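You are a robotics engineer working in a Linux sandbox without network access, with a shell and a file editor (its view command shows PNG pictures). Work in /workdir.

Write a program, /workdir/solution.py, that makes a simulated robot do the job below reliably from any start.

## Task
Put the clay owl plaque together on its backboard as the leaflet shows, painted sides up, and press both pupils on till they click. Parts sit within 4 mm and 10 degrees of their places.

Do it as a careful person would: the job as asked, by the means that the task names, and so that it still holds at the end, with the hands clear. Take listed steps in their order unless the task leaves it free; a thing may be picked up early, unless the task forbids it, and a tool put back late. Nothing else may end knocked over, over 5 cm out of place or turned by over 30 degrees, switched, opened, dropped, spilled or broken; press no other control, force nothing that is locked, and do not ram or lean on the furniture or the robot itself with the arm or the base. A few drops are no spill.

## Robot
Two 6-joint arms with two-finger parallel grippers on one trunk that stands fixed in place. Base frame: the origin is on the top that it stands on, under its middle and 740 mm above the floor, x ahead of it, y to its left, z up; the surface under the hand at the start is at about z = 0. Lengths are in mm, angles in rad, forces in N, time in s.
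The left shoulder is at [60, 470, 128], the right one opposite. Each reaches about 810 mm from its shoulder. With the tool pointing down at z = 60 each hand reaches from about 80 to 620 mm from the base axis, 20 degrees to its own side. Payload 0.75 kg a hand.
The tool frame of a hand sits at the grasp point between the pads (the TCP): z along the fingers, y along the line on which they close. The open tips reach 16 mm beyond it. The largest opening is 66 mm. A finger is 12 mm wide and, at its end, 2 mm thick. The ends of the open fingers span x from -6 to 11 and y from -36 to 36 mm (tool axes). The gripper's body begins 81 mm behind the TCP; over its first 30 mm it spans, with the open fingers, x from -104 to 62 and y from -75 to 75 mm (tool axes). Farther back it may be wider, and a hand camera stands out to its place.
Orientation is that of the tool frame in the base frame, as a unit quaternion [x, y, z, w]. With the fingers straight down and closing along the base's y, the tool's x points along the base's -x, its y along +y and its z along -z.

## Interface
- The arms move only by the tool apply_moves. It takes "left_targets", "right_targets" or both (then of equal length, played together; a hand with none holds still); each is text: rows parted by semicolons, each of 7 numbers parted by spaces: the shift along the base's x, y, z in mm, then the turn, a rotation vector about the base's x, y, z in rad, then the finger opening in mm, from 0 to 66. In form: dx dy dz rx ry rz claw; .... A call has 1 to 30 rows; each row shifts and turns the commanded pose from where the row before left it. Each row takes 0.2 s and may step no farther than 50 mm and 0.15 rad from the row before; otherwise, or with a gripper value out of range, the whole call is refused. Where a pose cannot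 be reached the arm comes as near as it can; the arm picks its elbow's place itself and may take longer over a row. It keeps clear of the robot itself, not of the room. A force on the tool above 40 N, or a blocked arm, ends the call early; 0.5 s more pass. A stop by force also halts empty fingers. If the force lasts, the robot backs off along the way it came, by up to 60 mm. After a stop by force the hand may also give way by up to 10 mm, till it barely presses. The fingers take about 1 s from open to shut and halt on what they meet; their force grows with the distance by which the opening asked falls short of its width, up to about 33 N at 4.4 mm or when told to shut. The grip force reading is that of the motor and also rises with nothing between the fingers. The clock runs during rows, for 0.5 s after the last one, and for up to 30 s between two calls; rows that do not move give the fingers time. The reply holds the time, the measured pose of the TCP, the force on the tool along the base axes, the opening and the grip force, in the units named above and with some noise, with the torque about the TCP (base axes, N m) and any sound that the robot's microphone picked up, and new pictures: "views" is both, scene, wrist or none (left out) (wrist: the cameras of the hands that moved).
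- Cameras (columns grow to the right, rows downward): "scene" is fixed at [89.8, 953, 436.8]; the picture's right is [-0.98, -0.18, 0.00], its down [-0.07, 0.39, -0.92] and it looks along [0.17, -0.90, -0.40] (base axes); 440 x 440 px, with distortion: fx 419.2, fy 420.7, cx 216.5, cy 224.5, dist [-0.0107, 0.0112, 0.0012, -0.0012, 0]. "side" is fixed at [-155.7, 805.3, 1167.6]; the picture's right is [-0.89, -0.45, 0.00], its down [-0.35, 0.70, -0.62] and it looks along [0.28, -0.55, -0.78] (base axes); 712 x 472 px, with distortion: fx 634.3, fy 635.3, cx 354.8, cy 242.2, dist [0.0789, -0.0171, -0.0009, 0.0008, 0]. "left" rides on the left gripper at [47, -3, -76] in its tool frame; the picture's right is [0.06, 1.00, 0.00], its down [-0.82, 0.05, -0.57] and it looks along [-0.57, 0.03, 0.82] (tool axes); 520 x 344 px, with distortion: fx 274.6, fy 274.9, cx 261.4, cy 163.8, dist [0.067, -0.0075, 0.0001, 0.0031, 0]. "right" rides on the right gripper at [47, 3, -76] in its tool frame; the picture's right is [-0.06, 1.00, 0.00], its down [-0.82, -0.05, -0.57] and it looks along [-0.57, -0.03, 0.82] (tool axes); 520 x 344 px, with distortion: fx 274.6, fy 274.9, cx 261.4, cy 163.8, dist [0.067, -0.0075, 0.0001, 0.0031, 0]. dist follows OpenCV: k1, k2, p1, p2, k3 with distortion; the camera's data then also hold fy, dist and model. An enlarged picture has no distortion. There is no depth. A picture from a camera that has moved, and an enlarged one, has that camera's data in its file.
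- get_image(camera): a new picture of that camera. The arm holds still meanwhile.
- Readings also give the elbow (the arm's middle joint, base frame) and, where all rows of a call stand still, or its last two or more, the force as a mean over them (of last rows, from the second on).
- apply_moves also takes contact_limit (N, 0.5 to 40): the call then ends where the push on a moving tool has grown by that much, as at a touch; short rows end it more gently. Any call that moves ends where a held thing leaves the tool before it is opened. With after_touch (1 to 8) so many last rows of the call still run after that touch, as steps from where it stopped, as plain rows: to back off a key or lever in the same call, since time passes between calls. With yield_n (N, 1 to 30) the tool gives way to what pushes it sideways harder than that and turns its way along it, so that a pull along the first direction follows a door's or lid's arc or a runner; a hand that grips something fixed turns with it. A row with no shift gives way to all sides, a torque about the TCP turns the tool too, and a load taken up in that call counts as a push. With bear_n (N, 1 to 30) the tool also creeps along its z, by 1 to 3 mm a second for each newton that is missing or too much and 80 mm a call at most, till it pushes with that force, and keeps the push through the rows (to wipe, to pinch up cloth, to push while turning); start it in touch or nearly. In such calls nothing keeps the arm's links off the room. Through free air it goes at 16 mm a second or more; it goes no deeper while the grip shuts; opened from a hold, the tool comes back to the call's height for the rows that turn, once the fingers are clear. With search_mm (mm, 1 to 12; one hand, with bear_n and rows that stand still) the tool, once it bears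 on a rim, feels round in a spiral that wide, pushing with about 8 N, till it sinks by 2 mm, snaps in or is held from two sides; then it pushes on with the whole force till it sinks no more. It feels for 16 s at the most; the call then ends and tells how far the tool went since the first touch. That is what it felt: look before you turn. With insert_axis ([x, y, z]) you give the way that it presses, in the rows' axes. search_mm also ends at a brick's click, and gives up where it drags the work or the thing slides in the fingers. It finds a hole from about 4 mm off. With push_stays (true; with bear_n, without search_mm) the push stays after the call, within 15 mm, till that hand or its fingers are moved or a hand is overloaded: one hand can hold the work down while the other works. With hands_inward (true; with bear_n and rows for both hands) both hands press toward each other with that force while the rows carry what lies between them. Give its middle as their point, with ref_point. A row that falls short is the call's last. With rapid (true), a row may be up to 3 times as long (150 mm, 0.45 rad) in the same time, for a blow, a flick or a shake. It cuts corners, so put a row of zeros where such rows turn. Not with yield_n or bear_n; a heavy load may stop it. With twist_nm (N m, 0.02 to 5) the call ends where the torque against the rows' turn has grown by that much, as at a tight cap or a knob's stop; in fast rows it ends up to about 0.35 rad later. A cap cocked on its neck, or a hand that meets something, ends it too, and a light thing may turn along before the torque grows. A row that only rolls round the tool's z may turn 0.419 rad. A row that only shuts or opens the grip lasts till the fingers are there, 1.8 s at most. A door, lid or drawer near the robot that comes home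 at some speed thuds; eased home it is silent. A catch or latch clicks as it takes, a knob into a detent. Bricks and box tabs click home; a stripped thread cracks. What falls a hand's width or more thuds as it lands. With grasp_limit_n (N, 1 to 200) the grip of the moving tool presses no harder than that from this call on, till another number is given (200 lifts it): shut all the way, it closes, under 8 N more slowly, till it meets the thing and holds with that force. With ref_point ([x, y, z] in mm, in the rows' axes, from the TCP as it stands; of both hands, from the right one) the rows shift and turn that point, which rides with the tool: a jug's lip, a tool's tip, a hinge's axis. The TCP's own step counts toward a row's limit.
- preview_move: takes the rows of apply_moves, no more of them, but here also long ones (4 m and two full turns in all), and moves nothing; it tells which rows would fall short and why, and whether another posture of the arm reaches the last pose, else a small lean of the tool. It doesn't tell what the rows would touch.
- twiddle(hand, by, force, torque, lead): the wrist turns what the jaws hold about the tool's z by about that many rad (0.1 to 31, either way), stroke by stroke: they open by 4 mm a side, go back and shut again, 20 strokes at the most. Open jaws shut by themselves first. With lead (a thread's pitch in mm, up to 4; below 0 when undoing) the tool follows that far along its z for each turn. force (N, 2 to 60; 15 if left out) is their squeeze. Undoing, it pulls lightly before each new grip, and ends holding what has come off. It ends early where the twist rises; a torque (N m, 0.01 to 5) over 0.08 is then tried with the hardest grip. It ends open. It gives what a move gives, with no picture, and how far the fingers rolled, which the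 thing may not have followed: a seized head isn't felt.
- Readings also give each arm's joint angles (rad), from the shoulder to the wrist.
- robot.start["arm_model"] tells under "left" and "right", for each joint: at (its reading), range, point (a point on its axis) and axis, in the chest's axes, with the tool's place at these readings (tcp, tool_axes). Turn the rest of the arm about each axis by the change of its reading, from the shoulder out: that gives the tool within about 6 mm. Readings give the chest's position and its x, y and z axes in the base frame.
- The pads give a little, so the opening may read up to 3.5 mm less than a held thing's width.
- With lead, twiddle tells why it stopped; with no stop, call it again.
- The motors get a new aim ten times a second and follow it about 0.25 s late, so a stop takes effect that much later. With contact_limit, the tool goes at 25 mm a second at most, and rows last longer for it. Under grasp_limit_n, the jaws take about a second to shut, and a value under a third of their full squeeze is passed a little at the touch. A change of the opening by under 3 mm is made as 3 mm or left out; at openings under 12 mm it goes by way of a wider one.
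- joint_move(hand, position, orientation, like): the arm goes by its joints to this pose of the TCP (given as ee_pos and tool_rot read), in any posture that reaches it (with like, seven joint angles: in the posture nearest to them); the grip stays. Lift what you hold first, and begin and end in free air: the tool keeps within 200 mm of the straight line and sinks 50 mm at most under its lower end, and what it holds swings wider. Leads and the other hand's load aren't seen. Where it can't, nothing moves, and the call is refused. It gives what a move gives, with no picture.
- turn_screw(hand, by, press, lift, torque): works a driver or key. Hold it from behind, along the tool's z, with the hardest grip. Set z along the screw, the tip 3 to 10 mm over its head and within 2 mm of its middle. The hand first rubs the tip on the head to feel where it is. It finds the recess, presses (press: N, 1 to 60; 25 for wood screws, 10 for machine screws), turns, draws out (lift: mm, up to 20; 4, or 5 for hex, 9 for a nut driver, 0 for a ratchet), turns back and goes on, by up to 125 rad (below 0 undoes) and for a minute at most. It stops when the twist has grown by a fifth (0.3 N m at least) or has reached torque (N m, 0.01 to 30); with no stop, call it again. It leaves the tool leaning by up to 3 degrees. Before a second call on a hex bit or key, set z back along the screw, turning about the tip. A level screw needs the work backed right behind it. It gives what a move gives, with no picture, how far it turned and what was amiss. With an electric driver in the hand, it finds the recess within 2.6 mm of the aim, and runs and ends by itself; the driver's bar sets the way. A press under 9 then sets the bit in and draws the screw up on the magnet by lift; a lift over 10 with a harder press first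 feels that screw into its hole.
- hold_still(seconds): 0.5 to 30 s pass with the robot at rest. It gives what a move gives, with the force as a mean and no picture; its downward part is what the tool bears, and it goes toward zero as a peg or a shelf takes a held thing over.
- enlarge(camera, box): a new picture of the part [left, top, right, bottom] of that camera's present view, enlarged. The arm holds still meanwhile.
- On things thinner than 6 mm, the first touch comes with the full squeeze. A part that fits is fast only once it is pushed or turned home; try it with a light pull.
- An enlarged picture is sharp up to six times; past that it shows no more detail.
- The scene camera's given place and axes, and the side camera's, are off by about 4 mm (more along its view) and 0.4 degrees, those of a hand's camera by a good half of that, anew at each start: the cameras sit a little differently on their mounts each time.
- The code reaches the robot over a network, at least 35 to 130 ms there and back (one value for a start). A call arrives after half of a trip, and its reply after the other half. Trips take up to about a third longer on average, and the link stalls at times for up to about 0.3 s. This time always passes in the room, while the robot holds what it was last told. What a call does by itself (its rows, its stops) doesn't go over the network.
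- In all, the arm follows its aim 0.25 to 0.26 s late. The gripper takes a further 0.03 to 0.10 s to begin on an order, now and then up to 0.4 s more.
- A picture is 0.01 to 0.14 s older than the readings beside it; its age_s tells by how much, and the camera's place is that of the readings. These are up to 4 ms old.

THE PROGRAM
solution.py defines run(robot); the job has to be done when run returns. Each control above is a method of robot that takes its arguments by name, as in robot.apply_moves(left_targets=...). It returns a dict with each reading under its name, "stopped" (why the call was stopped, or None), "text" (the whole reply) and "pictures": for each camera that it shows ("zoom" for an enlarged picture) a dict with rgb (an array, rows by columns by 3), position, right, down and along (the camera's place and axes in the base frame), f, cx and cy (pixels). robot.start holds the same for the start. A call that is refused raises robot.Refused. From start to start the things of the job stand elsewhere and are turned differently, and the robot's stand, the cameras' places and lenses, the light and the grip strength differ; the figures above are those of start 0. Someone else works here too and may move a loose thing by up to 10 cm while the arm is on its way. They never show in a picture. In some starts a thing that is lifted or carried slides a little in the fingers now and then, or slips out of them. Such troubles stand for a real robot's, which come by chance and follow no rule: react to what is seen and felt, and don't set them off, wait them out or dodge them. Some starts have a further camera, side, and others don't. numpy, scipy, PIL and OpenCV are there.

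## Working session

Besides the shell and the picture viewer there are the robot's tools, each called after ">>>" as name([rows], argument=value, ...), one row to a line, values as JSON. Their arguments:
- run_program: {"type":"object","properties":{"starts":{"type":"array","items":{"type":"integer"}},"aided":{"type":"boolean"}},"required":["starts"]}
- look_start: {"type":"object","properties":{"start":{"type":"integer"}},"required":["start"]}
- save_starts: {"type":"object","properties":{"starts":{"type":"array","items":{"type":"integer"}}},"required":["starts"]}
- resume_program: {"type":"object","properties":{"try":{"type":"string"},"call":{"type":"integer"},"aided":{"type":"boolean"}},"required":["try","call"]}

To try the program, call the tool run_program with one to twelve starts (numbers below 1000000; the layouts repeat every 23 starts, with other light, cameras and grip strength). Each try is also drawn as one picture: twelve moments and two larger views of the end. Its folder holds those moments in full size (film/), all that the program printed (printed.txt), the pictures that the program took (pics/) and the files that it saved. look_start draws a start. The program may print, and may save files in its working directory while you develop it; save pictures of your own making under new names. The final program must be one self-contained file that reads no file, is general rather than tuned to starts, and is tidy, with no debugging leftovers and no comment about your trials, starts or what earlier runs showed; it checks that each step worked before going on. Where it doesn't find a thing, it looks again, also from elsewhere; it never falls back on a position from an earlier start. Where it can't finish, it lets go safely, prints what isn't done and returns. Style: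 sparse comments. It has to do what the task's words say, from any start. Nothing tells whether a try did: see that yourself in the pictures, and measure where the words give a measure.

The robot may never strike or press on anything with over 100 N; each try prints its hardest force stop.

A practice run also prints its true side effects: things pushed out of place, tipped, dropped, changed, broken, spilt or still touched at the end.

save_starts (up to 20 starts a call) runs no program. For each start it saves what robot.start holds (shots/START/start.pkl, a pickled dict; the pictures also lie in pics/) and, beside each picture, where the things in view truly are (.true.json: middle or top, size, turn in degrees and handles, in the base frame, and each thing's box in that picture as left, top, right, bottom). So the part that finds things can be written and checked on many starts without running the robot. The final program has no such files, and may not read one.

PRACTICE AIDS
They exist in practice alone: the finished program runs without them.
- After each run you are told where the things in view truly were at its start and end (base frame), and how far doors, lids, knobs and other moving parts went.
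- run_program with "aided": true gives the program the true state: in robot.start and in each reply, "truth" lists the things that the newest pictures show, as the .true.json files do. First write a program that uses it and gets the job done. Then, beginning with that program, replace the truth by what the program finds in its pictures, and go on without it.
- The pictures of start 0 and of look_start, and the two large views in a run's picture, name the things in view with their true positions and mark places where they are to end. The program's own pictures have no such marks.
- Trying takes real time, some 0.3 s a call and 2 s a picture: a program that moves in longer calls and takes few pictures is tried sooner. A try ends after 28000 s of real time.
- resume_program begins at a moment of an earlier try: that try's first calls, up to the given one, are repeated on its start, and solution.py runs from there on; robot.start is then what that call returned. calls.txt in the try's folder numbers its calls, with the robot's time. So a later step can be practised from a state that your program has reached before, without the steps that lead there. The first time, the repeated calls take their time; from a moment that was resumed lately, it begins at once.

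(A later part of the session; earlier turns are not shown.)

```bash
cd /workdir && cat src/g_find.py src/h_plan.py
```

```text
# ---------------------------------------------------------------- finding things

def table_tone(picture):
    """The commonest tone among the greenest parts of a picture."""
    tones = picture.tones[::4, ::4].reshape(-1, 3)
    tones = tones[tones[:, 0] > np.percentile(tones[:, 0], 90) - 0.45]
    green = -np.maximum(tones[:, 1], tones[:, 2] - 0.05)
    guess = np.median(tones[green >= np.percentile(green, 85)], 0)
    for _ in range(3):
        guess = np.median(tones[norm((tones - guess) * (0.3, 1, 1), axis=1) < 0.06], 0)
    return guess


def grown(mask, cells):
    return cv2.dilate(mask.astype(np.uint8), cv2.getStructuringElement(cv2.MORPH_ELLIPSE, (2 * cells + 1,) * 2)) > 0


@functools.cache
def stencils(kind):
    """For each yaw, weights over the kind's outline and over a border round it."""
    table = []
    for yaw in np.linspace(0, 2 * PI, 1 if kind.round else int(np.clip(kind.span * 1.3, 36, 90)), endpoint=False):
        inner = kind.stencil(yaw, CELL).T.copy()
        border = cv2.dilate(inner, cv2.getStructuringElement(cv2.MORPH_ELLIPSE, (9, 9))) - inner
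        table.append((yaw, inner / inner.sum(), border / border.sum()))
    return table


class Chart:
    """A picture laid out on the level of the tops of things that lie on floor; tones are relative to the table's."""

    def __init__(self, picture, table, hand, known, floor=0.0):
        z = floor + 10
        X = apply(inv(picture.T), np.dstack([GRID, np.full(GRID.shape[:2], z)]))
        uv = picture.pixels(X).astype(np.float32)

        def under(bodies, margin):
            mask = grown(picture.cover(bodies), margin).astype(np.uint8)
            return cv2.remap(mask, uv, None, cv2.INTER_NEAREST) > 0

        self.floor, self.camera, self.tones = floor, picture.T[:3, 3], lookup(picture.tones, uv) - table
        self.seen = picture.holds(uv, 3) & (X[..., 2] > 30) & ~under(hand, 4)
        self.seen &= norm(X, axis=-1) < 2.4 * (picture.T[2, 3] - z)
        hue = norm(self.tones[..., 1:], axis=-1)
        self.table = self.seen & (hue < 0.075) & (abs(self.tones[..., 0] + 0.1) < 0.27)
        self.odd = self.seen & ~self.table & ~under(known, 2)

    def likeness(self, kind):
        expected = tone(kind.colour) - tone(TABLE)
        width = 0.075 + 0.14 * norm(expected[1:])
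        off = (self.tones[self.odd] - expected) / (0.22, width, width)
        like = np.zeros(self.odd.shape, np.float32)
        like[self.odd] = np.clip(1.6 - 0.55 * norm(off, axis=1), 0, 1)
        return like

    def guesses(self, kind, whole=True):
        """Scores and poses at which patches of the kind's colour fit its outline."""
        like, found, half = self.likeness(kind), [], len(stencils(kind)[0][1]) // 2
        mask = cv2.morphologyEx((like > 0.5).astype(np.uint8), cv2.MORPH_OPEN, np.ones((2, 2), np.uint8))
        for y, x, h, w, cells in cv2.connectedComponentsWithStats(mask)[2][1:]:
            if not (0.55 if whole else 0.08) < cells * CELL ** 2 / kind.area < 5:
                continue
            inset, slack = np.minimum(half, (w // 2, h // 2)), half // 5 + 2 if whole else half * 2 // 3
            a, b = (x, y) + inset - half - slack, (x + w, y + h) - inset + half + slack + 1
            ids = np.ix_(*[np.clip(np.arange(a[i], b[i]), 0, like.shape[i] - 1) for i in (0, 1)])
            table, best = self.table[ids].astype(np.float32), []
            for yaw, inner, border in stencils(kind):
                score = (cv2.matchTemplate(like[ids] - table, inner, cv2.TM_CCORR)
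                         + cv2.matchTemplate(table / 2 - like[ids], border, cv2.TM_CCORR))
                i, j = np.unravel_index(score.argmax(), score.shape)
                seen = self.seen[ids][i:i + len(inner), j:j + len(inner)]
                spot = GRID[0, 0] + (a + (i, j) + half) * CELL
                spot += (self.camera[:2] - spot) * (kind.top - 10) / (self.camera[2] - self.floor - 10)
                T = flat(*spot, yaw, self.floor) @ flat(*-kind.centre)
                best.append((score.max() / 1.5, T, not whole or np.sum(border * seen) > 0.88))
            scores = np.array([score for score, _, _ in best])
            peaks = np.nonzero((scores >= np.roll(scores, 1)) & (scores >= np.roll(scores, -1)))[0]
            found += [best[i][:2] for i in peaks[np.argsort(-scores[peaks])][:4]
                      if scores[i] > scores.max() - 0.1 and best[i][2]]
        return found

    def pieces(self, picture, kinds, others, own=ON_TABLE):
        """The pieces whose edges bear out a guess."""
        eye, rivals, found = Body(None, picture.T @ inv(picture.lens)), [], []
        guesses = [(score, Piece(kind, T, own)) for kind in kinds for score, T in self.guesses(kind) if score > 0.4]
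        for score, piece in guesses:
            near = [s for s, p in guesses if norm(p.place - piece.place) < 0.5 * piece.kind.span]
            if score > max(near) - 0.25:
                hiding = [Body(b.model, b.T, carried=b.carried, measured=False) for b in others
                          if b.carried or norm(b.T[:2, 3] - piece.place) < b.model.radius + piece.kind.span + 40]
                fit(picture, eye, [piece] + hiding, np.eye(1), (4, 2.5))
                piece.merit = score / 2 + piece.support
                if piece.seen(0.72, 15):
                    rivals.append(piece)
        for piece in sorted(rivals, key=lambda p: -p.merit):
            if all(norm(p.place - piece.place) > 0.45 * max(p.kind.span, piece.kind.span) for p in found):
                found.append(piece)
        return found


class Relief:
    """Heights over a grid."""

    def __init__(self, origin, cell, heights):
        self.origin, self.cell, self.heights = origin, cell, heights

    @classmethod
    def of(cls, bodies, centre, margin, half=160, cell=0.4):
        relief = cls(centre[:2] - half, cell, np.zeros((int(2 * half / cell),) * 2, np.float32))
        for corners in sorted((apply(b.T, c) for b in bodies for c in b.model.convex), key=lambda c: c[:, 2].max()):
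            relief.fill(corners, corners[:, 2].max())
        return relief.widened(margin)

    def fill(self, corners, height):
        hull = cv2.convexHull(((corners[:, 1::-1] - self.origin[::-1]) / self.cell).round().astype(np.int32))
        cv2.fillConvexPoly(self.heights, hull, float(height))

    def widened(self, margin):
        disc = cv2.getStructuringElement(cv2.MORPH_ELLIPSE, (2 * round(margin / self.cell) + 1,) * 2)
        return Relief(self.origin, self.cell, cv2.dilate(self.heights, disc))

    def gap(self, points):
        """How far the points stay above it."""
        i, j = np.clip(((points[:, :2] - self.origin) / self.cell + 0.5).astype(int), 0,
                       np.array(self.heights.shape) - 1).T
        return (points[:, 2] - self.heights[i, j]).min()


class Room:
    """What has been seen of the table, and what rises from it: the robot's stand, the leaflet, the wall."""

    STEP = 4
    SPOTS = GRID[::STEP, ::STEP]

    def __init__(self):
        self.bare, self.taken, self.hint = np.zeros((3,) + self.SPOTS.shape[:2], bool)
        self.looked = np.zeros(self.SPOTS.shape[:2])
        self.shape()

    def note(self, chart, kinds):
        def coarse(mask):
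            return cv2.blur(mask.astype(np.float32), (self.STEP, self.STEP))[::self.STEP, ::self.STEP] > 0.7

        seen = coarse(chart.seen)
        self.bare |= coarse(chart.seen & ~chart.odd)
        self.taken |= coarse(chart.odd)
        self.hint[seen] = coarse(sum((chart.likeness(kind) > 0.5 for kind in kinds), chart.odd * 0) > 0)[seen]
        self.looked += np.minimum(cv2.distanceTransform(seen.astype(np.uint8), cv2.DIST_L2, 3) / 5, 1)
        self.shape()

    def shape(self):
        x, y = np.moveaxis(self.SPOTS, -1, 0)
        solid = (self.taken & ~self.bare).astype(np.uint8)
        leaflet = cv2.morphologyEx(solid * (x > 480), cv2.MORPH_OPEN, np.ones((3, 25), np.uint8))
        heights = np.minimum(np.maximum.accumulate(leaflet, 0).cumsum(0) * 2 * CELL * self.STEP, 290)
        self.wall = y[0, np.sum(self.bare & (x > 170), 0) >= 6].min(initial=-530) - 3
        heights[y < self.wall] = 600
        for *centre, radius, height in ((0, 0, 54, 70), (60, 470, 112, 70), (60, -470, 112, 70)):
            heights = np.maximum(heights, height * (norm(self.SPOTS - centre, axis=-1) < radius))
        self.relief = Relief(self.SPOTS[0, 0], CELL * self.STEP, heights.astype(np.float32))
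        self.near, self.far = self.relief.widened(6), self.relief.widened(24)

    def wanted(self):
        """How much a look at each spot promises."""
        x, y = np.moveaxis(self.SPOTS, -1, 0)
        likely = (self.near.heights == 0) * (x > 25) * (0.1 + (x < 660) * (y > -590) * (y < 520))
        return likely * (0.15 ** self.looked + 25 * self.hint * 0.35 ** self.looked)

    def forget(self, place, radius):
        self.looked[norm(self.SPOTS - place, axis=-1) < radius] = -0.7


# ---------------------------------------------------------------- planning

NEVER = np.inf
TILTS = np.array([0, 10, -10, 20, -20, 30, -30]) * DEG
HEADINGS = np.arange(24) * PI / 12
STANDOFF = pose((22, 0, -55))
HOVER = 66.0
SLACK = 5.0
Plan = collections.namedtuple("Plan", "cost piece grasp opening spot")


class Grasp:
    """A way to hold a piece: the tool's pose in the piece's frame."""

    def __init__(self, arm, kind, grip, heading, tilt):
        x, y, _, self.width, *extra = grip
        turned = aimed(0, 0, 0, heading, tilt)
        pad, low = apply(turned, TIP - 4 * UP), apply(turned, blade(16))[:, 2].min()
        self.hold = pose((x - pad[0], y - pad[1], 2.0 - low)) @ turned
        self.arm, self.kind, self.tilt = arm, kind, tilt
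        self.effort = 1.5 * (tilt / 0.35) ** 2 + 0.03 * norm(np.array([x, y]) - kind.centre) + sum(extra)


def grasps(arms, kind):
    return [Grasp(arm, kind, grip, heading, tilt) for arm in arms for grip in kind.grips for tilt in TILTS
            for heading in (HEADINGS if kind.round else (grip[2] - PI / 2, grip[2] + PI / 2))]


class Planner:
    def __init__(self, bench, room):
        self.bench, self.room, self.failed = bench, room, []

    def relief(self, place, margin, without=None):
        things = [b for b in self.bench.plaque + self.bench.loose
                  if b is not without and norm(b.T[:2, 3] - place[:2]) < b.model.radius + 150]
        return Relief.of(things, place, margin)

    def posture(self, arm, tools):
        """The cost of standing at these poses: for a stretched arm, and for passing near the room's fixtures."""
        cost = 0.0
        for T in tools:
            if arm.strain(T, self.room.wall):
                return NEVER
            q = arm.needed(T)
            points = apply(T, np.vstack(hand_points(40))[::3] + 0.0)
            if self.room.near.gap(points) < -1:
                return NEVER
            cost = max(cost, 35 * max(0, 1.05 - q[2]) ** 2 + 4 * max(0, abs(q[5]) - 2.6) + 2 * max(0, abs(q[3]) - 0.7)
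                       + 3 * (self.room.far.gap(points) < -1) + max(0, 14 - arm.leeway(q)))
        return cost + 7 * sum(a is arm and norm(between(T, tools[0]) / spread(7, 30, 7, 12)) < 1 for a, T in self.failed)

    def taking(self, grasp, T, relief):
        """The cost of taking up a piece that lies at T, and the opening to come in with."""
        tool = T @ grasp.hold
        cost = self.posture(grasp.arm, (tool, tool @ STANDOFF, raised(tool, 40)))
        if cost < NEVER:
            for extra, price in ((20, 0), (14, 0.5), (9, 2), (6, 5)):
                opening = min(round(grasp.width + extra), WIDE)
                if relief is None or relief.gap(apply(tool, hand_points(opening)[0])) > -0.5:
                    return cost + price + grasp.effort, opening
        return NEVER, WIDE

    def drop(self, hold, width, T, relief):
        """How far above T a piece has to be let go for the fingers to stay clear."""
        points = np.vstack([hand_points(round(width + extra))[0] for extra in (0, SLACK)])
        return max(0.0, -relief.gap(apply(T @ hold, points)))

    def setting(self, arm, hold, width, T, relief):
        """The cost of setting a piece at T."""
        cost = self.posture(arm, (T @ hold, raised(T, max(HOVER - T[2, 3], 15)) @ hold))
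        drop = self.drop(hold, width, T, relief) if cost < NEVER and relief else 0
        return cost + (drop / 5) ** 2 if drop < 13 else NEVER

    def seating(self, arm, kind, hold, width, T, relief):
        """The least cost of setting a piece on its seat, and the pose for it; a round piece may be turned."""
        poses = [T @ flat(0, 0, yaw) for yaw in (HEADINGS if kind.round else (0,))]
        return min(((self.setting(arm, hold, width, P, relief), P) for P in poses), key=lambda c: c[0])

    def choose(self, piece, T):
        """The best grasp, its opening, and where to set the piece down for the other hand if no grasp does it all."""
        options = grasps(self.bench.arms, piece.kind)
        here, there = self.relief(piece.place, 2, piece), self.relief(T[:3, 3], 0.8, piece)
        take, opening = np.array([self.taking(g, piece.T, here) for g in options]).T
        costs = {}
        for g in options:
            key = (g.arm, g.tilt) if piece.kind.round else g
            if key not in costs:
                costs[key] = self.seating(g.arm, g.kind, g.hold, g.width, T, there)[0]
            costs[g] = costs[key]
        seat = np.array([costs[g] for g in options])
        i, spot = np.argmin(take + seat), None
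        cost = take[i] + seat[i]
        if cost > 12:
            first, second = np.argsort(take)[:8], np.argsort(seat + [g.effort for g in options])[:8]
            for S in self.clearings(piece):
                there = [(take[j] + self.setting(options[j].arm, options[j].hold, 0, S, None), j) for j in first]
                if min(there)[0] + 8 < cost:
                    total = 8 + min(there)[0] + min(self.taking(options[j], S, None)[0] + seat[j] for j in second)
                    if total < cost:
                        cost, i, spot = total, min(there)[1], S
        return Plan(cost, piece, options[i], opening[i], spot)

    def touches(self, piece, T):
        """Costs, arms and tool poses for putting the shut fingertips on the middle of a piece at T."""
        relief, options = self.relief(T[:3, 3], 1, piece), []
        for arm, heading, tilt in itertools.product(self.bench.arms, HEADINGS, TILTS):
            tool = aimed(0, 0, 0, heading, tilt)
            tip = min(apply(tool, blade(16)), key=lambda p: p[2]) if tilt else apply(tool, TIP)
            tool = pose(apply(T, (*piece.kind.pressed, piece.kind.top)) - tip) @ tool
            if relief.gap(apply(tool, hand_points(0)[0])) > 0:
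                options.append((self.posture(arm, (tool, tool @ STANDOFF)) + (tilt / 0.35) ** 2, arm, tool))
        return sorted(options, key=lambda o: o[0])

    def shift(self, piece):
        """A short free way over the table to where a piece that can't be taken up as it lies could be."""
        relief, ways = self.relief(piece.place, 3, piece), []
        points = apply(piece.T, piece.model.points[::6]) * (1, 1, 0)
        options = [g for g in grasps(self.bench.arms, piece.kind) if abs(g.tilt) in TILTS[[0, 3]]]
        for length, heading in itertools.product((20, 35, 55), HEADINGS[::2]):
            way = length * rot_z(heading)[:, 0]
            if all(min(relief.gap(points + t * way), self.room.relief.gap(points + t * way)) >= 0 for t in (0.5, 1)):
                ways.append((min(self.taking(g, pose(way) @ piece.T, relief)[0] for g in options) + length / 15, way))
        return min(ways, key=lambda w: w[0], default=(NEVER, None))

    def clearings(self, piece):
        """Poses for a piece on the freest parts of the table's middle."""
        relief = Relief(self.room.near.origin, self.room.near.cell, self.room.near.heights + ~self.room.bare)
        for body in self.bench.plaque + self.bench.loose:
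            for corners in body.model.convex if body is not piece else ():
                relief.fill(apply(body.T, corners), 1)
        space = cv2.distanceTransform((relief.heights == 0).astype(np.uint8), cv2.DIST_L2, 5) * relief.cell
        x, y = np.moveaxis(Room.SPOTS, -1, 0)
        appeal = np.where((space > piece.kind.span + 14) & (x > 90) & (x < 480), 2000 - abs(y) + space / 2, 0)
        for _ in range(12):
            if appeal.max() > 0:
                spot = Room.SPOTS[np.unravel_index(appeal.argmax(), appeal.shape)]
                appeal[norm(Room.SPOTS - spot, axis=-1) < 45] = 0
                yield from (flat(*spot, yaw) @ flat(*-piece.kind.centre) for yaw in HEADINGS[::2])

    def route(self, arm, goal):
        """Poses from the tool to the goal that hop over what is in the way."""
        relief = Relief(self.room.relief.origin, self.room.relief.cell, np.zeros_like(self.room.relief.heights) + 22)
        if self.bench.board:
            relief.fill(apply(self.bench.board.T, self.bench.board.model.corners), 55)
        relief.heights = np.maximum(relief.widened(12).heights, self.room.near.heights)
        points = np.vstack(hand_points(WIDE))[::3]
        if arm.held:
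            points = np.vstack([points, apply(arm.held.T, arm.held.model.points[::15])])
        start, routes = arm.tool, []
        for via in ((), (300, 220), (260, 120), (360, 320), (220, 260)):
            stops = [start, goal]
            if via:
                middle = arm.leg(start, goal)
                middle = middle[len(middle) // 2]
                stops.insert(1, pose((via[0], via[1] * arm.sign, middle[2, 3]), middle[:3, :3]))
            poses = [start] + [T for A, B in zip(stops, stops[1:]) for T in arm.leg(A, B)]
            lifts = np.maximum(0, [9 - relief.gap(apply(T, points)) for T in poses])
            way = np.r_[0, np.cumsum(norm(np.diff([T[:2, 3] for T in poses], axis=0), axis=1) + 4)]
            lifts = np.max(lifts - 0.5 * np.maximum(abs(way[:, None] - way) - 25, 0), axis=1)
            poses = [raised(T, lift) for T, lift in zip(poses, lifts)]
            strain = sum(arm.strain(T, self.room.wall) for T in poses[2:-1])
            routes.append((100 * strain + max(0, lifts.max() - 70), len(routes), poses, lifts))
            if routes[-1][0] == 0:
                break
        _, _, poses, lifts = min(routes)
        return ((arm.leg(start, poses[0], 16) if lifts[0] > 1 else []) + poses[1:]
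                + (arm.leg(poses[-1], goal, 16) if lifts[-1] > 1 else []))
```

```bash
cd /workdir && cat src/i_job.py
```

```text
# ---------------------------------------------------------------- the job

SURE = 1.25


class Setback(Exception):
    """A step didn't work and is to be tried afresh."""


def say(*words):
    pass


class Job:
    def __init__(self, robot):
        self.bench, self.room = Bench(robot), Room()
        self.planner, self.arms = Planner(self.bench, self.room), self.bench.arms
        self.seats = [seat for step in leaflet_steps() for seat in step]
        self.backboard, self.active, self.attempt, self.outlooks = backboard(), None, None, []
        for arm in self.arms:
            picture = Picture(robot.start["pictures"][arm.side])
            picture.lens = arm.lens
            self.bench.calibrate(arm, picture)

    # moving

    def park(self, arm):
        arm.sync()
        arm.glide(self.planner.route(arm, aimed(290, 430 * arm.sign, 210, 0, -0.35)))

    def go(self, arm, goal):
        if self.active not in (None, arm):
            self.park(self.active)
        self.active = arm
        arm.sync()
        arm.glide(self.planner.route(arm, goal))

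    def approach(self, arm, target, points, tolerance):
        """Comes down to the target's level, the last of the way only with the points (of the tool) over their places."""
        for _ in range(18):
            height = arm.tool[2, 3] - target[2, 3]
            miss = norm((apply(arm.tool, points) - apply(target, points))[:, :2], axis=1).max()
            if height < -1 or height < 1.5 and miss < tolerance:
                break
            step = 0 if miss > tolerance and height < 4.5 else np.clip(0.55 * height, 2.5, 12)
            arm.steer(raised(target, height - step))
        say("  approach", _, round(miss, 1), round(height, 1))
        return miss < tolerance + 1

    def sink(self, arm, target, limit):
        """Lowers the tool to the target; False if something bears it up before, with limit newtons."""
        level = arm.tool[2, 3]
        while arm.tool[2, 3] > target[2, 3] + 0.6:
            behind = arm.tool[2, 3] - level
            if behind > 6 + limit or behind > 2 and arm.push - arm.free_push > limit:
                return False
            miss = between(arm.tool, target)[:3]
            step = np.r_[0.6 * (miss[:2] - np.clip(miss[:2], -0.3, 0.3)), np.clip(miss[2], -4, -1.5), 0, 0, 0]
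            height = arm.tool[2, 3]
            arm.nudge(step)
            level = level + step[2] if arm.tool[2, 3] > height + 0.6 * step[2] else arm.tool[2, 3]
        return True

    def lift(self, arm, height):
        arm.glide(arm.leg(arm.tool, raised(arm.tool, height), 12))

    # looking

    def due(self):
        return collections.Counter(seat.kind for seat in self.seats if not seat.piece)

    def discard(self, piece):
        if piece in self.bench.loose:
            say("  lost sight of", piece.kind.name, piece.edges)
            self.bench.loose.remove(piece)
            self.room.forget(piece.place, 140)

    def look(self, arm, slack=0.0):
        picture = arm.picture()
        self.bench.drift(arm)
        missing = self.bench.update(arm, picture, slack)
        for piece in missing:
            self.discard(piece)
        say("  look", arm.side[0], [(b.kind.name[:9], int(b.edges), round(float(b.support), 2)) for b in
            self.bench.plaque + [arm.held] if b and (b.edges > 15 and b.support < 0.8 or b in missing)])
        return picture

    def scan(self, arm, picture):
        """Notes the room and any pieces in a picture that aren't known for sure."""
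        bench, due, hand = self.bench, self.due(), self.bench.hand(arm)
        known = bench.plaque + [p for p in bench.loose if p.merit > SURE and (p.edges < 25 or p.support > 0.8)]
        chart = Chart(picture, arm.table_tone, hand, known)
        for piece in chart.pieces(picture, due, known + hand):
            rivals = [p for p in bench.loose if norm(p.place - piece.place) < 0.5 * max(p.kind.span, piece.kind.span)]
            if all(p.merit < piece.merit or p.support < piece.support - 0.08 for p in rivals):
                say("  found", piece.kind.name, piece.place.round(), round(piece.support, 2), round(piece.merit, 2))
                kept = next((p for p in rivals if p.kind is piece.kind), piece)
                vars(kept).update(vars(piece))
                bench.loose = [p for p in bench.loose if p not in rivals] + [kept]
        for kind in due:
            for piece in sorted((p for p in bench.loose if p.kind is kind), key=lambda p: -p.merit)[due[kind]:]:
                bench.loose.remove(piece)
                self.room.forget(piece.place, 40)
        self.room.note(Chart(picture, arm.table_tone, hand, bench.plaque + bench.loose), due)

    def find_board(self, arm, picture):
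        """Looks for the board anywhere in a picture and takes the mounted pieces along to it."""
        bench, best = self.bench, None
        first, doubt, board = bench.board is None, bench.doubt, bench.board or Piece(self.backboard, np.eye(4), None)
        bench.board, places = board, {b: b.T for b in [board] + bench.mounted}
        for _, T in Chart(picture, arm.table_tone, bench.hand(arm), []).guesses(self.backboard, whole=False):
            for body in places:
                body.T = T @ inv(places[board]) @ places[body]
            bench.doubt = doubt.copy()
            bench.loosen_board(12, 6)
            result = bench.trial(arm, picture, bench.plaque + bench.hand(arm))
            proof = sum(result[0][b].edges * (result[0][b].support - 0.6) for b in places)
            if result[0][board].seen(0.75, 100) and (not best or proof > best[0]):
                best = proof, {b: b.T for b in places}, result
        bench.doubt = doubt
        for body in places:
            body.T = (best[1] if best else places)[body]
        if best:
            bench.accept(arm, picture, *best[2])
        elif first:
            bench.board = None
        return bool(best)

    def meet_board(self, arm, views=3):
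        """Looks at the board from several sides, which also shows how far the arm's readings are off."""
        bench, good = self.bench, 0
        for x, y, z, heading in ((260, 20, 205, 0), (370, 150, 190, -1.5), (300, 0, 170, 0.7), (320, 60, 230, 0),
                                 (220, 80, 230, -0.5), (400, 60, 200, -2.4), (230, -30, 200, 0.3)):
            arm.claw = WIDE
            self.go(arm, aimed(x, y * arm.sign, z, heading * arm.sign, -0.35))
            picture = arm.picture()
            bench.drift(arm)
            if not arm.calibrated:
                bench.calibrate(arm, picture)
            if not good:
                arm.table_tone = table_tone(picture)
            result = bench.board and bench.trial(arm, picture, bench.plaque + bench.hand(arm), 10)
            if result and result[0][bench.board].seen(0.8, 100):
                bench.accept(arm, picture, *result)
            elif good or not self.find_board(arm, picture):
                say("  no board")
                continue
            good += 1
            say("  board", bench.board.T[:2, 3].round(), round(bench.board.support, 2),
                (arm.errors * np.r_[[1 / DEG] * 6, 1, 1, 1]).round(1))
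            if good == views:
                self.scan(arm, picture)
                return
        if not good:
            raise Setback("the backboard is not to be seen")

    def map_outlooks(self, arm, picture):
        """Poses from which to search the table, and how well each shows each spot."""
        free = 1 - grown(picture.cover(self.bench.hand(arm)), 4).astype(np.uint8)
        free[[0, -1]] = free[:, [0, -1]] = 0
        quality = np.minimum(cv2.distanceTransform(free, cv2.DIST_L2, 3) / 45, 1)
        spots = np.dstack([Room.SPOTS[::2, ::2], np.full(Room.SPOTS[::2, ::2].shape[:2], 10)])
        for x, y, z, heading in itertools.product((190, 260, 330, 400), range(-30, 400, 80), (190, 250), HEADINGS[::3]):
            T = aimed(x, y * arm.sign, z, heading, -0.3)
            if arm.strain(T, -np.inf) == 0 and norm(T[:2, 3] - arm.shoulder[:2]) > 220:
                X = apply(inv(T @ arm.lens), spots)
                shown = lookup(quality, picture.pixels(X)) * (X[..., 2] > 30) * (norm(X, axis=-1) < 1.8 * z + 100)
                self.outlooks.append((arm, T, shown.astype(np.float16)))

    def view(self, arm, T):
        arm.claw, self.attempt = WIDE, (arm, T)
        self.go(arm, T)
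        self.attempt = None
        self.scan(arm, self.look(arm, 16))

    def search(self, kinds, views):
        """Looks round till enough pieces of these kinds are known."""
        def lacking():
            return self.due() & kinds - collections.Counter(p.kind for p in self.bench.loose)

        for _ in range(views):
            if not lacking():
                return
            wanted = self.room.wanted()[::2, ::2]
            ranked = sorted(self.outlooks, key=lambda o: -np.sum(wanted * o[2]) * (1 + (o[0] is self.active)))
            arm, T, shown = next((o for o in ranked if self.planner.posture(o[0], o[1:2]) < 3), ranked[0])
            self.view(arm, T)
            self.room.looked += 0.15 * cv2.resize(shown.astype(np.float32), self.room.looked.shape[::-1])

    # handling

    def seat_pose(self, seat):
        if seat.host:
            return seat.host.piece.T @ inv(seat.host.T) @ seat.T
        return self.bench.board.T @ seat.T

    def take(self, piece, grasp, opening):
        arm, planned = grasp.arm, piece.T

        def place():
            return pose(piece.T[:3, 3], planned[:3, :3]) if piece.kind.round else piece.T

        arm.claw, self.attempt = opening if piece.merit > SURE else WIDE, (arm, planned @ grasp.hold)
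        self.go(arm, planned @ grasp.hold @ STANDOFF)
        self.attempt = None
        self.scan(arm, self.look(arm, 36))
        if piece not in self.bench.loose or not piece.seen(0.65, 20):
            self.discard(piece)
            raise Setback("it isn't where it was")
        cost, opening = self.planner.taking(grasp, place(), self.planner.relief(piece.place, 1.5, piece))
        if cost == NEVER or norm(between(planned, place()) / spread(14, 14, 10, 10)) > 1:
            raise Setback("it lies otherwise than planned for")
        arm.claw, self.attempt = opening, (arm, place() @ grasp.hold)
        arm.glide(arm.leg(arm.tool, raised(place() @ grasp.hold, 24), 16))
        self.look(arm, 4)
        if piece not in self.bench.loose:
            raise Setback("it has moved")
        target = place() @ grasp.hold
        if not self.approach(arm, raised(target, 12), TIP[None], min(1.5, (opening - grasp.width) / 2 - 2)):
            raise Setback("the hand won't settle over it")
        if not self.sink(arm, target, 5) and arm.tool[2, 3] > target[2, 3] + 3:
            raise Setback("the fingers have landed on something")
        miss = between(arm.tool, target)
        arm.grip(0)
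        say("  gripped", arm.opening, "of", grasp.width, "miss", miss[:3].round(1))
        if not -4.5 < arm.opening - grasp.width < 2.5:
            raise Setback("the fingers didn't close on it as they should")
        self.bench.loose.remove(piece)
        arm.held, piece.carried, piece.width = piece, True, grasp.width
        piece.T = inv(arm.tool) @ place()
        piece.T[1, 3] = inv(grasp.hold)[1, 3]
        self.lift(arm, 22)
        self.check_hold(arm)

    def check_hold(self, arm):
        """Finds how the piece sits in the fingers now, and returns the picture."""
        piece, before = arm.held, arm.held.T
        piece.own = spread(2, 2, 3, 3)
        picture = self.look(arm, 10)
        if arm.opening < piece.width - 8:
            raise Setback("it has slipped out")
        if not piece.seen(0.8, 12):
            pad, tries = pose(TIP - 4 * UP), []
            for pitch, x, z in itertools.product(np.arange(-45, 46, 15) * DEG, (-8, 0, 8), (0, 5)):
                tries.append(Body(piece.model, pad @ pose((x, 0, z), rot_y(pitch)) @ inv(pad) @ before,
                                  spread(4, 4, 8, 4), carried=True))
                fit(picture, Body(None, arm.tool), self.bench.hand(arm)[:2] + tries[-1:], np.eye(1), (8, 4, 2.5), 12)
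            best = max(tries + [piece], key=lambda b: (b.support - 0.6) * b.edges ** 0.5)
            piece.T, piece.support, piece.edges = best.T, best.support, best.edges
        say("  hold", (between(before, piece.T) * [1, 1, 1, 57, 57, 57]).round(1), piece.edges, round(piece.support, 2))
        return picture

    def check_board(self, arm):
        """Looks at the held piece and at the plaque under it."""
        picture, plaque = self.check_hold(arm), self.bench.plaque
        if sum(b.edges * (b.support - 0.55) for b in plaque) < 8 and not self.find_board(arm, picture):
            self.bench.board.support = 0.0
            raise Setback("the backboard isn't where it was")
        if not arm.held.seen(0.6, 12):
            raise Setback("it sits askew in the fingers")

    def let_go(self, arm):
        piece = arm.held
        arm.held, piece.carried, piece.T = None, False, arm.tool @ piece.T
        arm.grip(piece.width + SLACK)
        return piece

    def set_down(self, arm, T):
        self.go(arm, raised(T, 30) @ inv(arm.held.T))
        self.check_hold(arm)
        self.approach(arm, raised(T, 5) @ inv(arm.held.T), TIP[None], 3)
        self.sink(arm, raised(T, 0.5) @ inv(arm.held.T), 4)
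        piece = self.let_go(arm)
        piece.T, piece.own = flat(*piece.T[:2, 3], yaw_of(piece.T)), ON_TABLE
        self.bench.loose.append(piece)
        self.lift(arm, 35)

    def mount(self, arm, seat):
        piece, bench = arm.held, self.bench
        relief = self.planner.relief(self.seat_pose(seat)[:3, 3], 0.8)
        cost, T = self.planner.seating(arm, piece.kind, inv(piece.T), piece.width, self.seat_pose(seat), relief)
        if cost == NEVER:
            raise Setback("held like this, it can't be set on")
        turn, self.attempt = inv(self.seat_pose(seat)) @ T, (arm, T @ inv(piece.T))

        def tool_for(z):
            T = self.seat_pose(seat) @ turn
            return raised(T, z - T[2, 3]) @ inv(piece.T)

        for _ in range(3):
            self.go(arm, tool_for(HOVER))
            self.check_board(arm)
            if norm(between(arm.tool, tool_for(HOVER)) / spread(15, 15, 10, 10)) < 1:
                break
        for _ in range(4):
            if (arm.tool @ piece.T)[2, 3] > seat.tips + 25:
                arm.steer(tool_for(seat.tips + 20))
            arm.steer(tool_for(seat.tips + 9))
            self.check_board(arm)
            if self.approach(arm, tool_for(seat.tips + 0.5), apply(piece.T, piece.kind.sockets), 0.8):
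                T = self.seat_pose(seat) @ turn
                drop = self.planner.drop(inv(piece.T), piece.width, T, self.planner.relief(T[:3, 3], 0.8))
                level = min(T[2, 3] + drop, seat.tips - 4)
                free = self.sink(arm, tool_for(level + 0.3), 9)
                say("  sunk", free, "drop", round(drop, 1), (between(T, arm.tool @ piece.T) * [1, 1, 1, 57, 57, 57]).round(1), arm.push)
                self.check_hold(arm)
                if (arm.tool @ piece.T)[2, 3] < max(level + 1.5, seat.tips - 5) or piece.kind.name == "pupil":
                    break
            self.lift(arm, seat.tips + 14 - (arm.tool @ piece.T)[2, 3])
        else:
            raise Setback("it won't go on its pegs")
        self.let_go(arm)
        piece.T, piece.own = T, spread(1, 3, 3, 3)
        bench.mounted.append(piece)
        self.lift(arm, HOVER + 12 - T[2, 3])
        arm.grip(WIDE)
        self.look(arm, 6)
        miss = between(self.seat_pose(seat) @ turn, piece.T)
        say("  seated", (miss * [1, 1, 1, 57, 57, 57]).round(1), piece.edges, round(piece.support, 2))
        piece.own, seat.piece = ON_PEGS, piece

    def drag(self, piece):
        """Slides a piece that the fingers can't get round to where they can."""
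        cost, way = self.planner.shift(piece)
        options = [o for o in self.planner.touches(piece, piece.T) if o[0] + cost < NEVER
                   and self.planner.posture(o[1], [pose(way) @ o[2]]) < NEVER]
        if not options:
            return False
        _, arm, tool = options[0]
        say("drag", piece.kind.name, cost, way, options[0][0], lean_of(tool @ DOWN))
        before, arm.claw, self.attempt = piece.place, WIDE, (arm, tool)
        self.go(arm, tool @ STANDOFF)
        self.look(arm, 36)
        if piece not in self.bench.loose or norm(piece.place - before) > 12:
            raise Setback("it isn't where it was")
        tool = flat(*piece.place - before) @ tool
        arm.grip(0)
        arm.glide(arm.leg(arm.tool, raised(tool, 16), 16))
        self.approach(arm, raised(tool, 3), TIP[None], 3)
        arm.wipe(way, 3)
        self.lift(arm, 50)
        arm.grip(WIDE)
        self.bench.loose.remove(piece)
        self.scan(arm, self.look(arm, 16))
        self.room.forget(before, 90)
        return True

    def fetch(self, seat):
        """Takes up a piece for this seat, or else moves one to where it can be taken as needed."""
        self.search(collections.Counter([seat.kind]), 30)
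        T = self.seat_pose(seat)
        plans = [self.planner.choose(p, T) for p in self.bench.loose if p.kind is seat.kind]
        if not plans:
            raise Setback("it can't be found")
        cost, piece, grasp, opening, spot = min(plans, key=lambda p: p.cost + norm(p.piece.place - T[:2, 3]) / 200)
        if cost > 24 and self.drag(piece):
            return
        if cost == NEVER:
            self.discard(piece)
            raise Setback("it can't be reached")
        say(seat.kind.name, round(cost, 1), grasp.arm.side, "tilt", round(grasp.tilt / DEG), "open", opening,
            "relay" if spot is not None else "")
        self.take(piece, grasp, opening)
        if spot is not None:
            self.set_down(grasp.arm, spot)

    def put_aside(self, arm):
        piece, here = arm.held, arm.tool[:2, 3]
        costs = [(self.planner.setting(arm, inv(piece.T), 0, T, None) + norm(T[:2, 3] - here) / 100, T)
                 for T in self.planner.clearings(piece)]
        self.set_down(arm, min(costs, key=lambda c: c[0])[1])

    def recover(self, keep):
        """Gets the hand clear after a setback; with keep, a piece that it still holds stays in it."""
        arm = self.active
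        arm.send([arm.aim])
        if arm.held and arm.opening < arm.held.width - 8:
            self.room.forget(arm.tool[:2, 3], 140)
            say("  dropped", arm.held.kind.name, arm.tool[:3, 3].round())
            arm.held = None
        if not arm.held:
            arm.grip(max(arm.opening + 6, arm.claw))
        self.lift(arm, np.clip(100 - arm.tool[2, 3], 0, 45))
        if self.bench.board.support == 0 and self.bench.board.edges:
            self.meet_board(next(a for a in (arm, *self.arms) if not a.held), 2)
        if arm.held and not keep:
            self.put_aside(arm)

    def fill(self, seat):
        trouble, mounts = None, 0
        for _ in range(14):
            try:
                if trouble:
                    self.recover(mounts % 2 == 1)
                    trouble = None
                holder = next((arm for arm in self.arms if arm.held), None)
                if holder:
                    mounts += 1
                    return self.mount(holder, seat)
                self.fetch(seat)
            except (Setback, Halted) as error:
                say("  SETBACK", error)
                self.planner.failed += [self.attempt] if self.attempt else []
                trouble, self.attempt = error, None
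        raise Setback(f"{seat.kind.name}: {trouble}")

    def assemble(self):
        for arm in self.arms:
            self.park(arm)
        for arm in self.arms:
            self.meet_board(arm)
            self.map_outlooks(arm, arm.picture())
        self.view(self.arms[1], aimed(330, -320, 230, -PI / 2, -0.3))
        self.search(self.due(), 30)
        for seat in self.seats:
            self.fill(seat)
        self.park(self.active)


def run(robot):
    Job(robot).assemble()
```

```bash
cd /workdir && cat src/dev.py src/x1.py src/x2.py ed.py lib.py lk.py tr.py t5.py; ls runs shots
```

```text
import pickle, time as _time, traceback, io, base64, zlib
np.set_printoptions(suppress=True,linewidth=200)
_out=[];_R=[]
def say(*w):
    if not _out: _out.append(open('say.txt','w'))
    print(_R[0].n if _R else '',*w,file=_out[0],flush=True)
class Logged:
    """development wrapper: records every call"""
    def __init__(s, robot):
        s._r=robot; s.start=robot.start; s.Refused=robot.Refused; s.n=0; _R.append(s)
        s.f=open('log.pkl','wb'); s._dump('start',{},robot.start)
    def _dump(s,name,kw,r):
        d={k:v for k,v in r.items() if k!='pictures'}
        d['pictures']={c:{k:v for k,v in p.items() if k!='rgb'} for c,p in (r.get('pictures') or {}).items()}
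        pickle.dump((s.n,name,kw,d,_time.time()),s.f); s.f.flush()
    def __getattr__(s,name):
        fn=getattr(s._r,name)
        def call(**kw):
            s.n+=1
            r=fn(**kw); s._dump(name,kw,r); return r
        return call
_update=Bench.update;_looks=[]
def _upd(s,arm,picture,*a,**k):
    if not _looks: _looks.append(open('looks.pkl','wb'))
    def state(): return [(b.kind.name,b.T,b.own,w,int(b.edges),float(b.support)) for w,l in(('board',[s.board]),('mounted',s.mounted),('loose',s.loose),('held',[arm.held])) for b in l if b]
    before=state(),s.doubt.copy(),[x.errors for x in s.arms];r=_update(s,arm,picture,*a,**k)
    pickle.dump((arm.robot.n,arm.side,arm.lens,picture.T,before,state(),a,getattr(arm,'table_tone',None)),_looks[0]);_looks[0].flush();return r
Bench.update=_upd
def _freeze(job):
    kinds={s.kind.name:s.kind for s in job.seats};kinds['backboard']=job.backboard
    ids={id(k):('kind',n) for n,k in kinds.items()}|{id(k.model):('model',n) for n,k in kinds.items()}
    ids|={id(job.arms[0].robot):('robot',0),id(job.outlooks):('list',0)}|{id(a.reply):('list',0) for a in job.arms}
    class P(pickle.Pickler):
        def persistent_id(s,o):
            if isinstance(o,type) and globals().get(o.__name__) is o: return ('class',o.__name__)
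            return ids.get(id(o))
        def reducer_override(s,o):
            if globals().get(type(o).__name__) is type(o): return object.__new__,(type(o),),vars(o)
            return NotImplemented
    f=io.BytesIO();P(f).dump(job);return zlib.compress(f.getvalue())
def _thaw(data,robot):
    kinds={s.kind.name:s.kind for st in leaflet_steps() for s in st};kinds['backboard']=backboard()
    class U(pickle.Unpickler):
        def persistent_load(s,p): return {'class':globals().get,'kind':kinds.get,'model':lambda n:kinds[n].model,'robot':lambda n:robot,'list':lambda n:[]}[p[0]](p[1])
    return U(io.BytesIO(zlib.decompress(data))).load()
_fill=Job.fill;_ck={}
def _f(s,seat):
    _ck[_R[0].n]=_freeze(s);pickle.dump(_ck,open('ck.pkl','wb'));say('== seat',s.seats.index(seat),seat.kind.name,'t',s.arms[0].reply and s.arms[0].reply['time'])
    return _fill(s,seat)
Job.fill=_f
CK=None
def resumed(job):
    for seat in job.seats:
        if not seat.piece: job.fill(seat)
    job.park(job.active)
_run=run
def run(robot):
    robot=Logged(robot)
    try:
        if CK:
            job=_thaw(base64.b85decode(CK),robot)
            for a in job.arms:
                p=Picture(CAM|{'rgb':np.zeros((344,520,3))});p.lens=a.lens;o,a.opening=a.opening,66;job.map_outlooks(a,p);a.opening=o
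            resumed(job)
        else: _run(robot)
    except Exception as e: say(traceback.format_exc());print('CRASH',repr(e))
CAM=dict(f=274.6,fy=274.9,cx=261.4,cy=163.8,dist=[0.067,-0.0075,0.0001,0.0031,0],position=[0,0,0],right=[1,0,0],down=[0,1,0],along=[0,0,1])
def _run(robot):
    J=Job(robot)
    for arm in J.arms: J.park(arm)
    for arm in J.arms:
        J.meet_board(arm);J.map_outlooks(arm,arm.picture())
    J.view(J.arms[1], aimed(330, -320, 230, -PI / 2, -0.3));J.search(J.due(),30)
    seats=J.seats
    for i in (4,10,14,15,16,17,18):
        J.fill(seats[i])
    J.park(J.active)
import re
def odd(arm):
    t=[l for l in arm.heard.splitlines() if not re.match(r'(time|left_|right_|chest|(left|right) joints allow|stops so)',l)];arm.heard=''
    return t
def resumed(J):
    for seat in J.seats[17:]:
        J.fill(seat);arm=J.active;p=seat.piece
        tool=aimed(*p.T[:2,3],0,heading_of(arm.tool));tool=pose(apply(p.T,(0,0,12.1))-apply(tool,TIP))@tool
        arm.grip(7);arm.grip(7);J.approach(arm,raised(tool,3),TIP[None],1);J.look(arm);odd(arm)
        try:
            J.sink(arm,raised(tool,-3),4)
            for i in range(22):
                miss=between(arm.tool,tool)[:2]
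                arm.nudge(np.r_[0.5*miss,-3,0,0,0]);say('  dome',between(tool,arm.tool)[:3].round(1),arm.reply['right_mean force'],arm.opening,odd(arm))
                if arm.push>35: break
            arm.send([arm.aim]*10,bear_n=30);say('  bear',between(tool,arm.tool)[:3].round(1),arm.reply['right_mean force'],arm.opening,odd(arm))
        except Halted as e: say(e,odd(arm))
        arm.aim,arm.synced=arm.reading,False
        J.lift(arm,25);J.lift(arm,10);arm.grip(WIDE);p.own=spread(1,3,1,1);J.look(arm,4);say('now',between(J.seat_pose(seat),p.T)[:3].round(1),between(J.seats[J.seats.index(seat)-2].piece.T,p.T)[:3].round(1));p.own=ON_PEGS
    J.park(J.active)
def sub(f,*pairs):
    p=f'/workdir/src/{f}.py';s=open(p).read()
    for a,b in zip(pairs[::2],pairs[1::2]):
        assert s.count(a)==1,(f,s.count(a),a)
        s=s.replace(a,b)
    open(p,'w').write(s)
def cut(f,a,b,new):
    p=f'/workdir/src/{f}.py';s=open(p).read();assert s.count(a)==1,(f,s.count(a),a);i=s.index(a);j=s.index(b,i+1) if b else len(s)
    open(p,'w').write(s[:i]+new+s[j:])
import sys,json,pickle,time,glob
sys.path.insert(0,'/workdir');sys.path.insert(0,'/workdir/src')
import build
exec(compile(build.src,'/workdir/tmp/all.py','exec'));open('/workdir/tmp/all.py','w').write(build.src)
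from kin import loadlog
from mont import mont
np.set_printoptions(suppress=True,linewidth=200,precision=1)
def imread(f): return cv2.imread(f)[...,::-1]
def replay(d):
    """the log with pictures attached"""
    L=loadlog(d);groups={}
    for f in glob.glob(d+'/pics/*.png'):
        n,c=f.split('/')[-1][:-4].split('_',1);groups.setdefault(int(n),{})[c]=f
    gs=[groups[k] for k in sorted(groups)];i=0
    for n,name,kw,r,t in L:
        if r['pictures']:
            if i>=len(gs): r['pictures']={};continue
            for c,p in r['pictures'].items(): p['file']=gs[i][c]
            i+=1
    for p in L[0][3]['pictures'].values(): p['rgb']=imread(p['file'])
    return L
class Fake:
    class Refused(Exception): pass
    def __init__(s,start): s.start=start
def shot(arm,r):
    arm.note(r);d=dict(r['pictures'][arm.side]);d['rgb']=imread(d['file']);p=Picture(d);p.lens,p.T=arm.lens,arm.tool@arm.lens;return p
def draw(picture,bodies,sc=1.5,gam=.7):
    im=cv2.resize((255*(picture.rgb/255)**gam).astype('u1'),None,fx=sc,fy=sc,interpolation=cv2.INTER_CUBIC)
    e=Edges(picture,bodies);e.search(2.5,0*e.uv)
    if len(e.uv):
        r,_,X=e.misfit();uv=picture.pixels(X)
        for p,f,x in zip(uv,e.found,r):
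            cv2.circle(im,tuple((((p+.5)*sc-.5)*16).astype(int)),12,(0,255,0) if f and abs(x)<1 else (255,0,0),-1,cv2.LINE_AA,4)
    return im
def thaw(d,n=None):
    s=open('/workdir/src/dev.py').read();exec(s[:s.index('np.set')]+s[s.index('def _thaw'):s.index('_fill=')],globals())
    ck=pickle.load(open(d+'/ck.pkl','rb'));return _thaw(ck[n if n is not None else max(ck)],None)
def roommap(J):
    r=J.room;im=np.zeros(r.bare.shape+(3,),'u1');im[r.bare]=(0,90,0);im[r.taken&~r.bare]=(200,200,200);im[...,0]=np.maximum(im[...,0],(r.relief.heights>0)*120)
    im=cv2.resize(im,None,fx=3,fy=3,interpolation=cv2.INTER_NEAREST)
    for b in J.bench.plaque+J.bench.loose:
        for c in b.model.convex: cv2.polylines(im,[cv2.convexHull(((apply(b.T,c)[:,1::-1]-r.SPOTS[0,0,::-1])/2+1).astype(np.int32))],True,(255,255,0))
    return im[::-1,::-1].copy()
# lk.py RUN name scale calls... : crops round a piece in logged looks, current models
from lib import *
def looks(d):
    out={}
    with open(d+'/looks.pkl','rb') as f:
        while True:
            try: x=pickle.load(f);out[x[0]]=x
            except Exception: break
    return out
KINDS={s.kind.name:s.kind for st in leaflet_steps() for s in st};KINDS['backboard']=backboard()
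def scene(L,look,after=True):
    n,side,lens,T,before,state,a,tt=look[:8]
    r=L[n][3];d=dict(r['pictures'][side]);d['rgb']=imread(d['file']);p=Picture(d);p.lens,p.T=lens,T
    bodies=[];held=False
    for name,P,own,w,e,s in (state if after else before[0]):
        b=Piece(KINDS[name],P,own);b.carried=w=='held';b.where=w;b.edges,b.support=e,s;held|=b.carried;bodies.append(b)
    half=(r[side+'_grip_width']+1.5*held)/2
    return p,bodies,[Body(m,pose((0,s*half,0)),carried=True,measured=False) for m,s in zip(FINGERS,(1,-1))]
def crop(p,bodies,b,sc,W=420,H=330,plain=False):
    uv=p.pixels(apply(b.local(p),b.model.middle))
    im=draw(p,[] if plain else bodies,sc);im=np.pad(im,((H,H),(W,W),(0,0)));x,y=(np.clip(uv,0,p.size)*sc).astype(int)+(W//2,H//2)
    return im[y:y+H,x:x+W].copy()
if __name__=='__main__':
    d=sys.argv[1];L=replay(d);K=looks(d);ims=[];sc=float(sys.argv[3])
    for n in sys.argv[4:]:
        p,bs,f=scene(L,K[int(n)]);c=[b for b in bs if b.kind.name.startswith(sys.argv[2])]
        b=min(c,key=lambda b:norm(b.local(p)[:3,3]))
        ims+=[crop(p,bs+f,b,sc,plain=True),crop(p,bs+f,b,sc)]
    mont(ims,'tmp/a.png',4)
import sys; sys.path.insert(0,'src')
from kin import *
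np.set_printoptions(suppress=True,linewidth=200,precision=1,formatter={'float':lambda v:'%5.1f'%v})
L=loadlog(sys.argv[1]);a,b=int(sys.argv[2]),int(sys.argv[3]);cmd={s:pread(s,L[0][3]) for s in SH};last={}
for n,name,kw,r,t in L[1:]:
    if name=='joint_move': cmd[kw['hand']]=np.array(kw['position']),Rot.from_quat(kw['orientation']).as_matrix()
    if name!='apply_moves': continue
    for s in SH:
        if s+'_targets' in kw:
            p,R=cmd[s];p0=p;rows=kw[s+'_targets'].split(';')
            for row in rows:
                v=np.array(row.split(),float);p=p+v[:3];R=rv(v[3:6])@R
            P,Q=pread(s,r)
            if r['stopped']: p,R=P,Q
            cmd[s]=p,R
            if a<=n<=b: print(n,s[0],len(rows),'P' if r['pictures'] else ' ','dcmd',p-p0,'d',P-last.get(s,P),'z %.1f'%P[2],'lag',p-P,'F',np.array(r.get(s+'_mean force',r[s+'_contact_force'])),r[s+'_grip_width'],r['stopped'] or '')
            last[s]=P
from lib import *
# plans from the true layouts
for n in range(12):
    st=pickle.load(open(f'shots/{n}/start.pkl','rb'));J=Job(Fake(st));B=J.bench
    kinds={s.kind.name:s.kind for s in J.seats};kinds['backboard']=J.backboard;th={}
    for f in glob.glob(f'shots/{n}/pics/*.true.json'):
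        for o in json.load(open(f))['things']: th[tuple(o['centre'])]=o
    for o in th.values():
        k=kinds[o['name'].replace('owl ','').replace('clay ','').replace('plaque ','')]
        p=Piece(k,flat(*o['centre'][:2],o['yaw']*DEG)@flat(*-k.model.middle[:2]))
        if k is J.backboard: B.board=p
        else: B.loose.append(p)
    J.room.bare[:,22:]=True;J.room.shape();out=[];t0=time.time()
    for s in J.seats:
        ps=[p for p in B.loose if p.kind is s.kind]
        T=J.seat_pose(s)
        if ps:
            r=J.planner.choose(ps[0],T);B.loose.remove(ps[0])
            if r:
                g=r[0];rel=J.planner.relief(T[:3,3],.8);c,P=J.planner.seating(g.arm,g.kind,g.hold,g.width,T,rel)
                out.append(f"{g.arm.side[0]}{g.tilt/DEG:.0f}"+('R' if r[2] is not None else f'/{J.planner.drop(g.hold,g.width,P,rel):.0f}'))
            else: out.append('NONE:'+s.kind.name)
        s.piece=Piece(s.kind,T);B.mounted.append(s.piece)
    print(n,*out,round(time.time()-t0))
runs:
002_start1
003_start0
004_start0
005_start0
006_start0
007_start0
008_start1
008_start2
008_start3
008_start4
008_start5
008_start7
009_start1
010_start1
011_start1
012_start1
013_start1
013_start2
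014_start1
014_start3
015_start1
016_start11
016_start3
017_start11
017_start3
018_start11
019_start11

shots:
0
1
10
11
2
3
4
5
6
7
8
9
```

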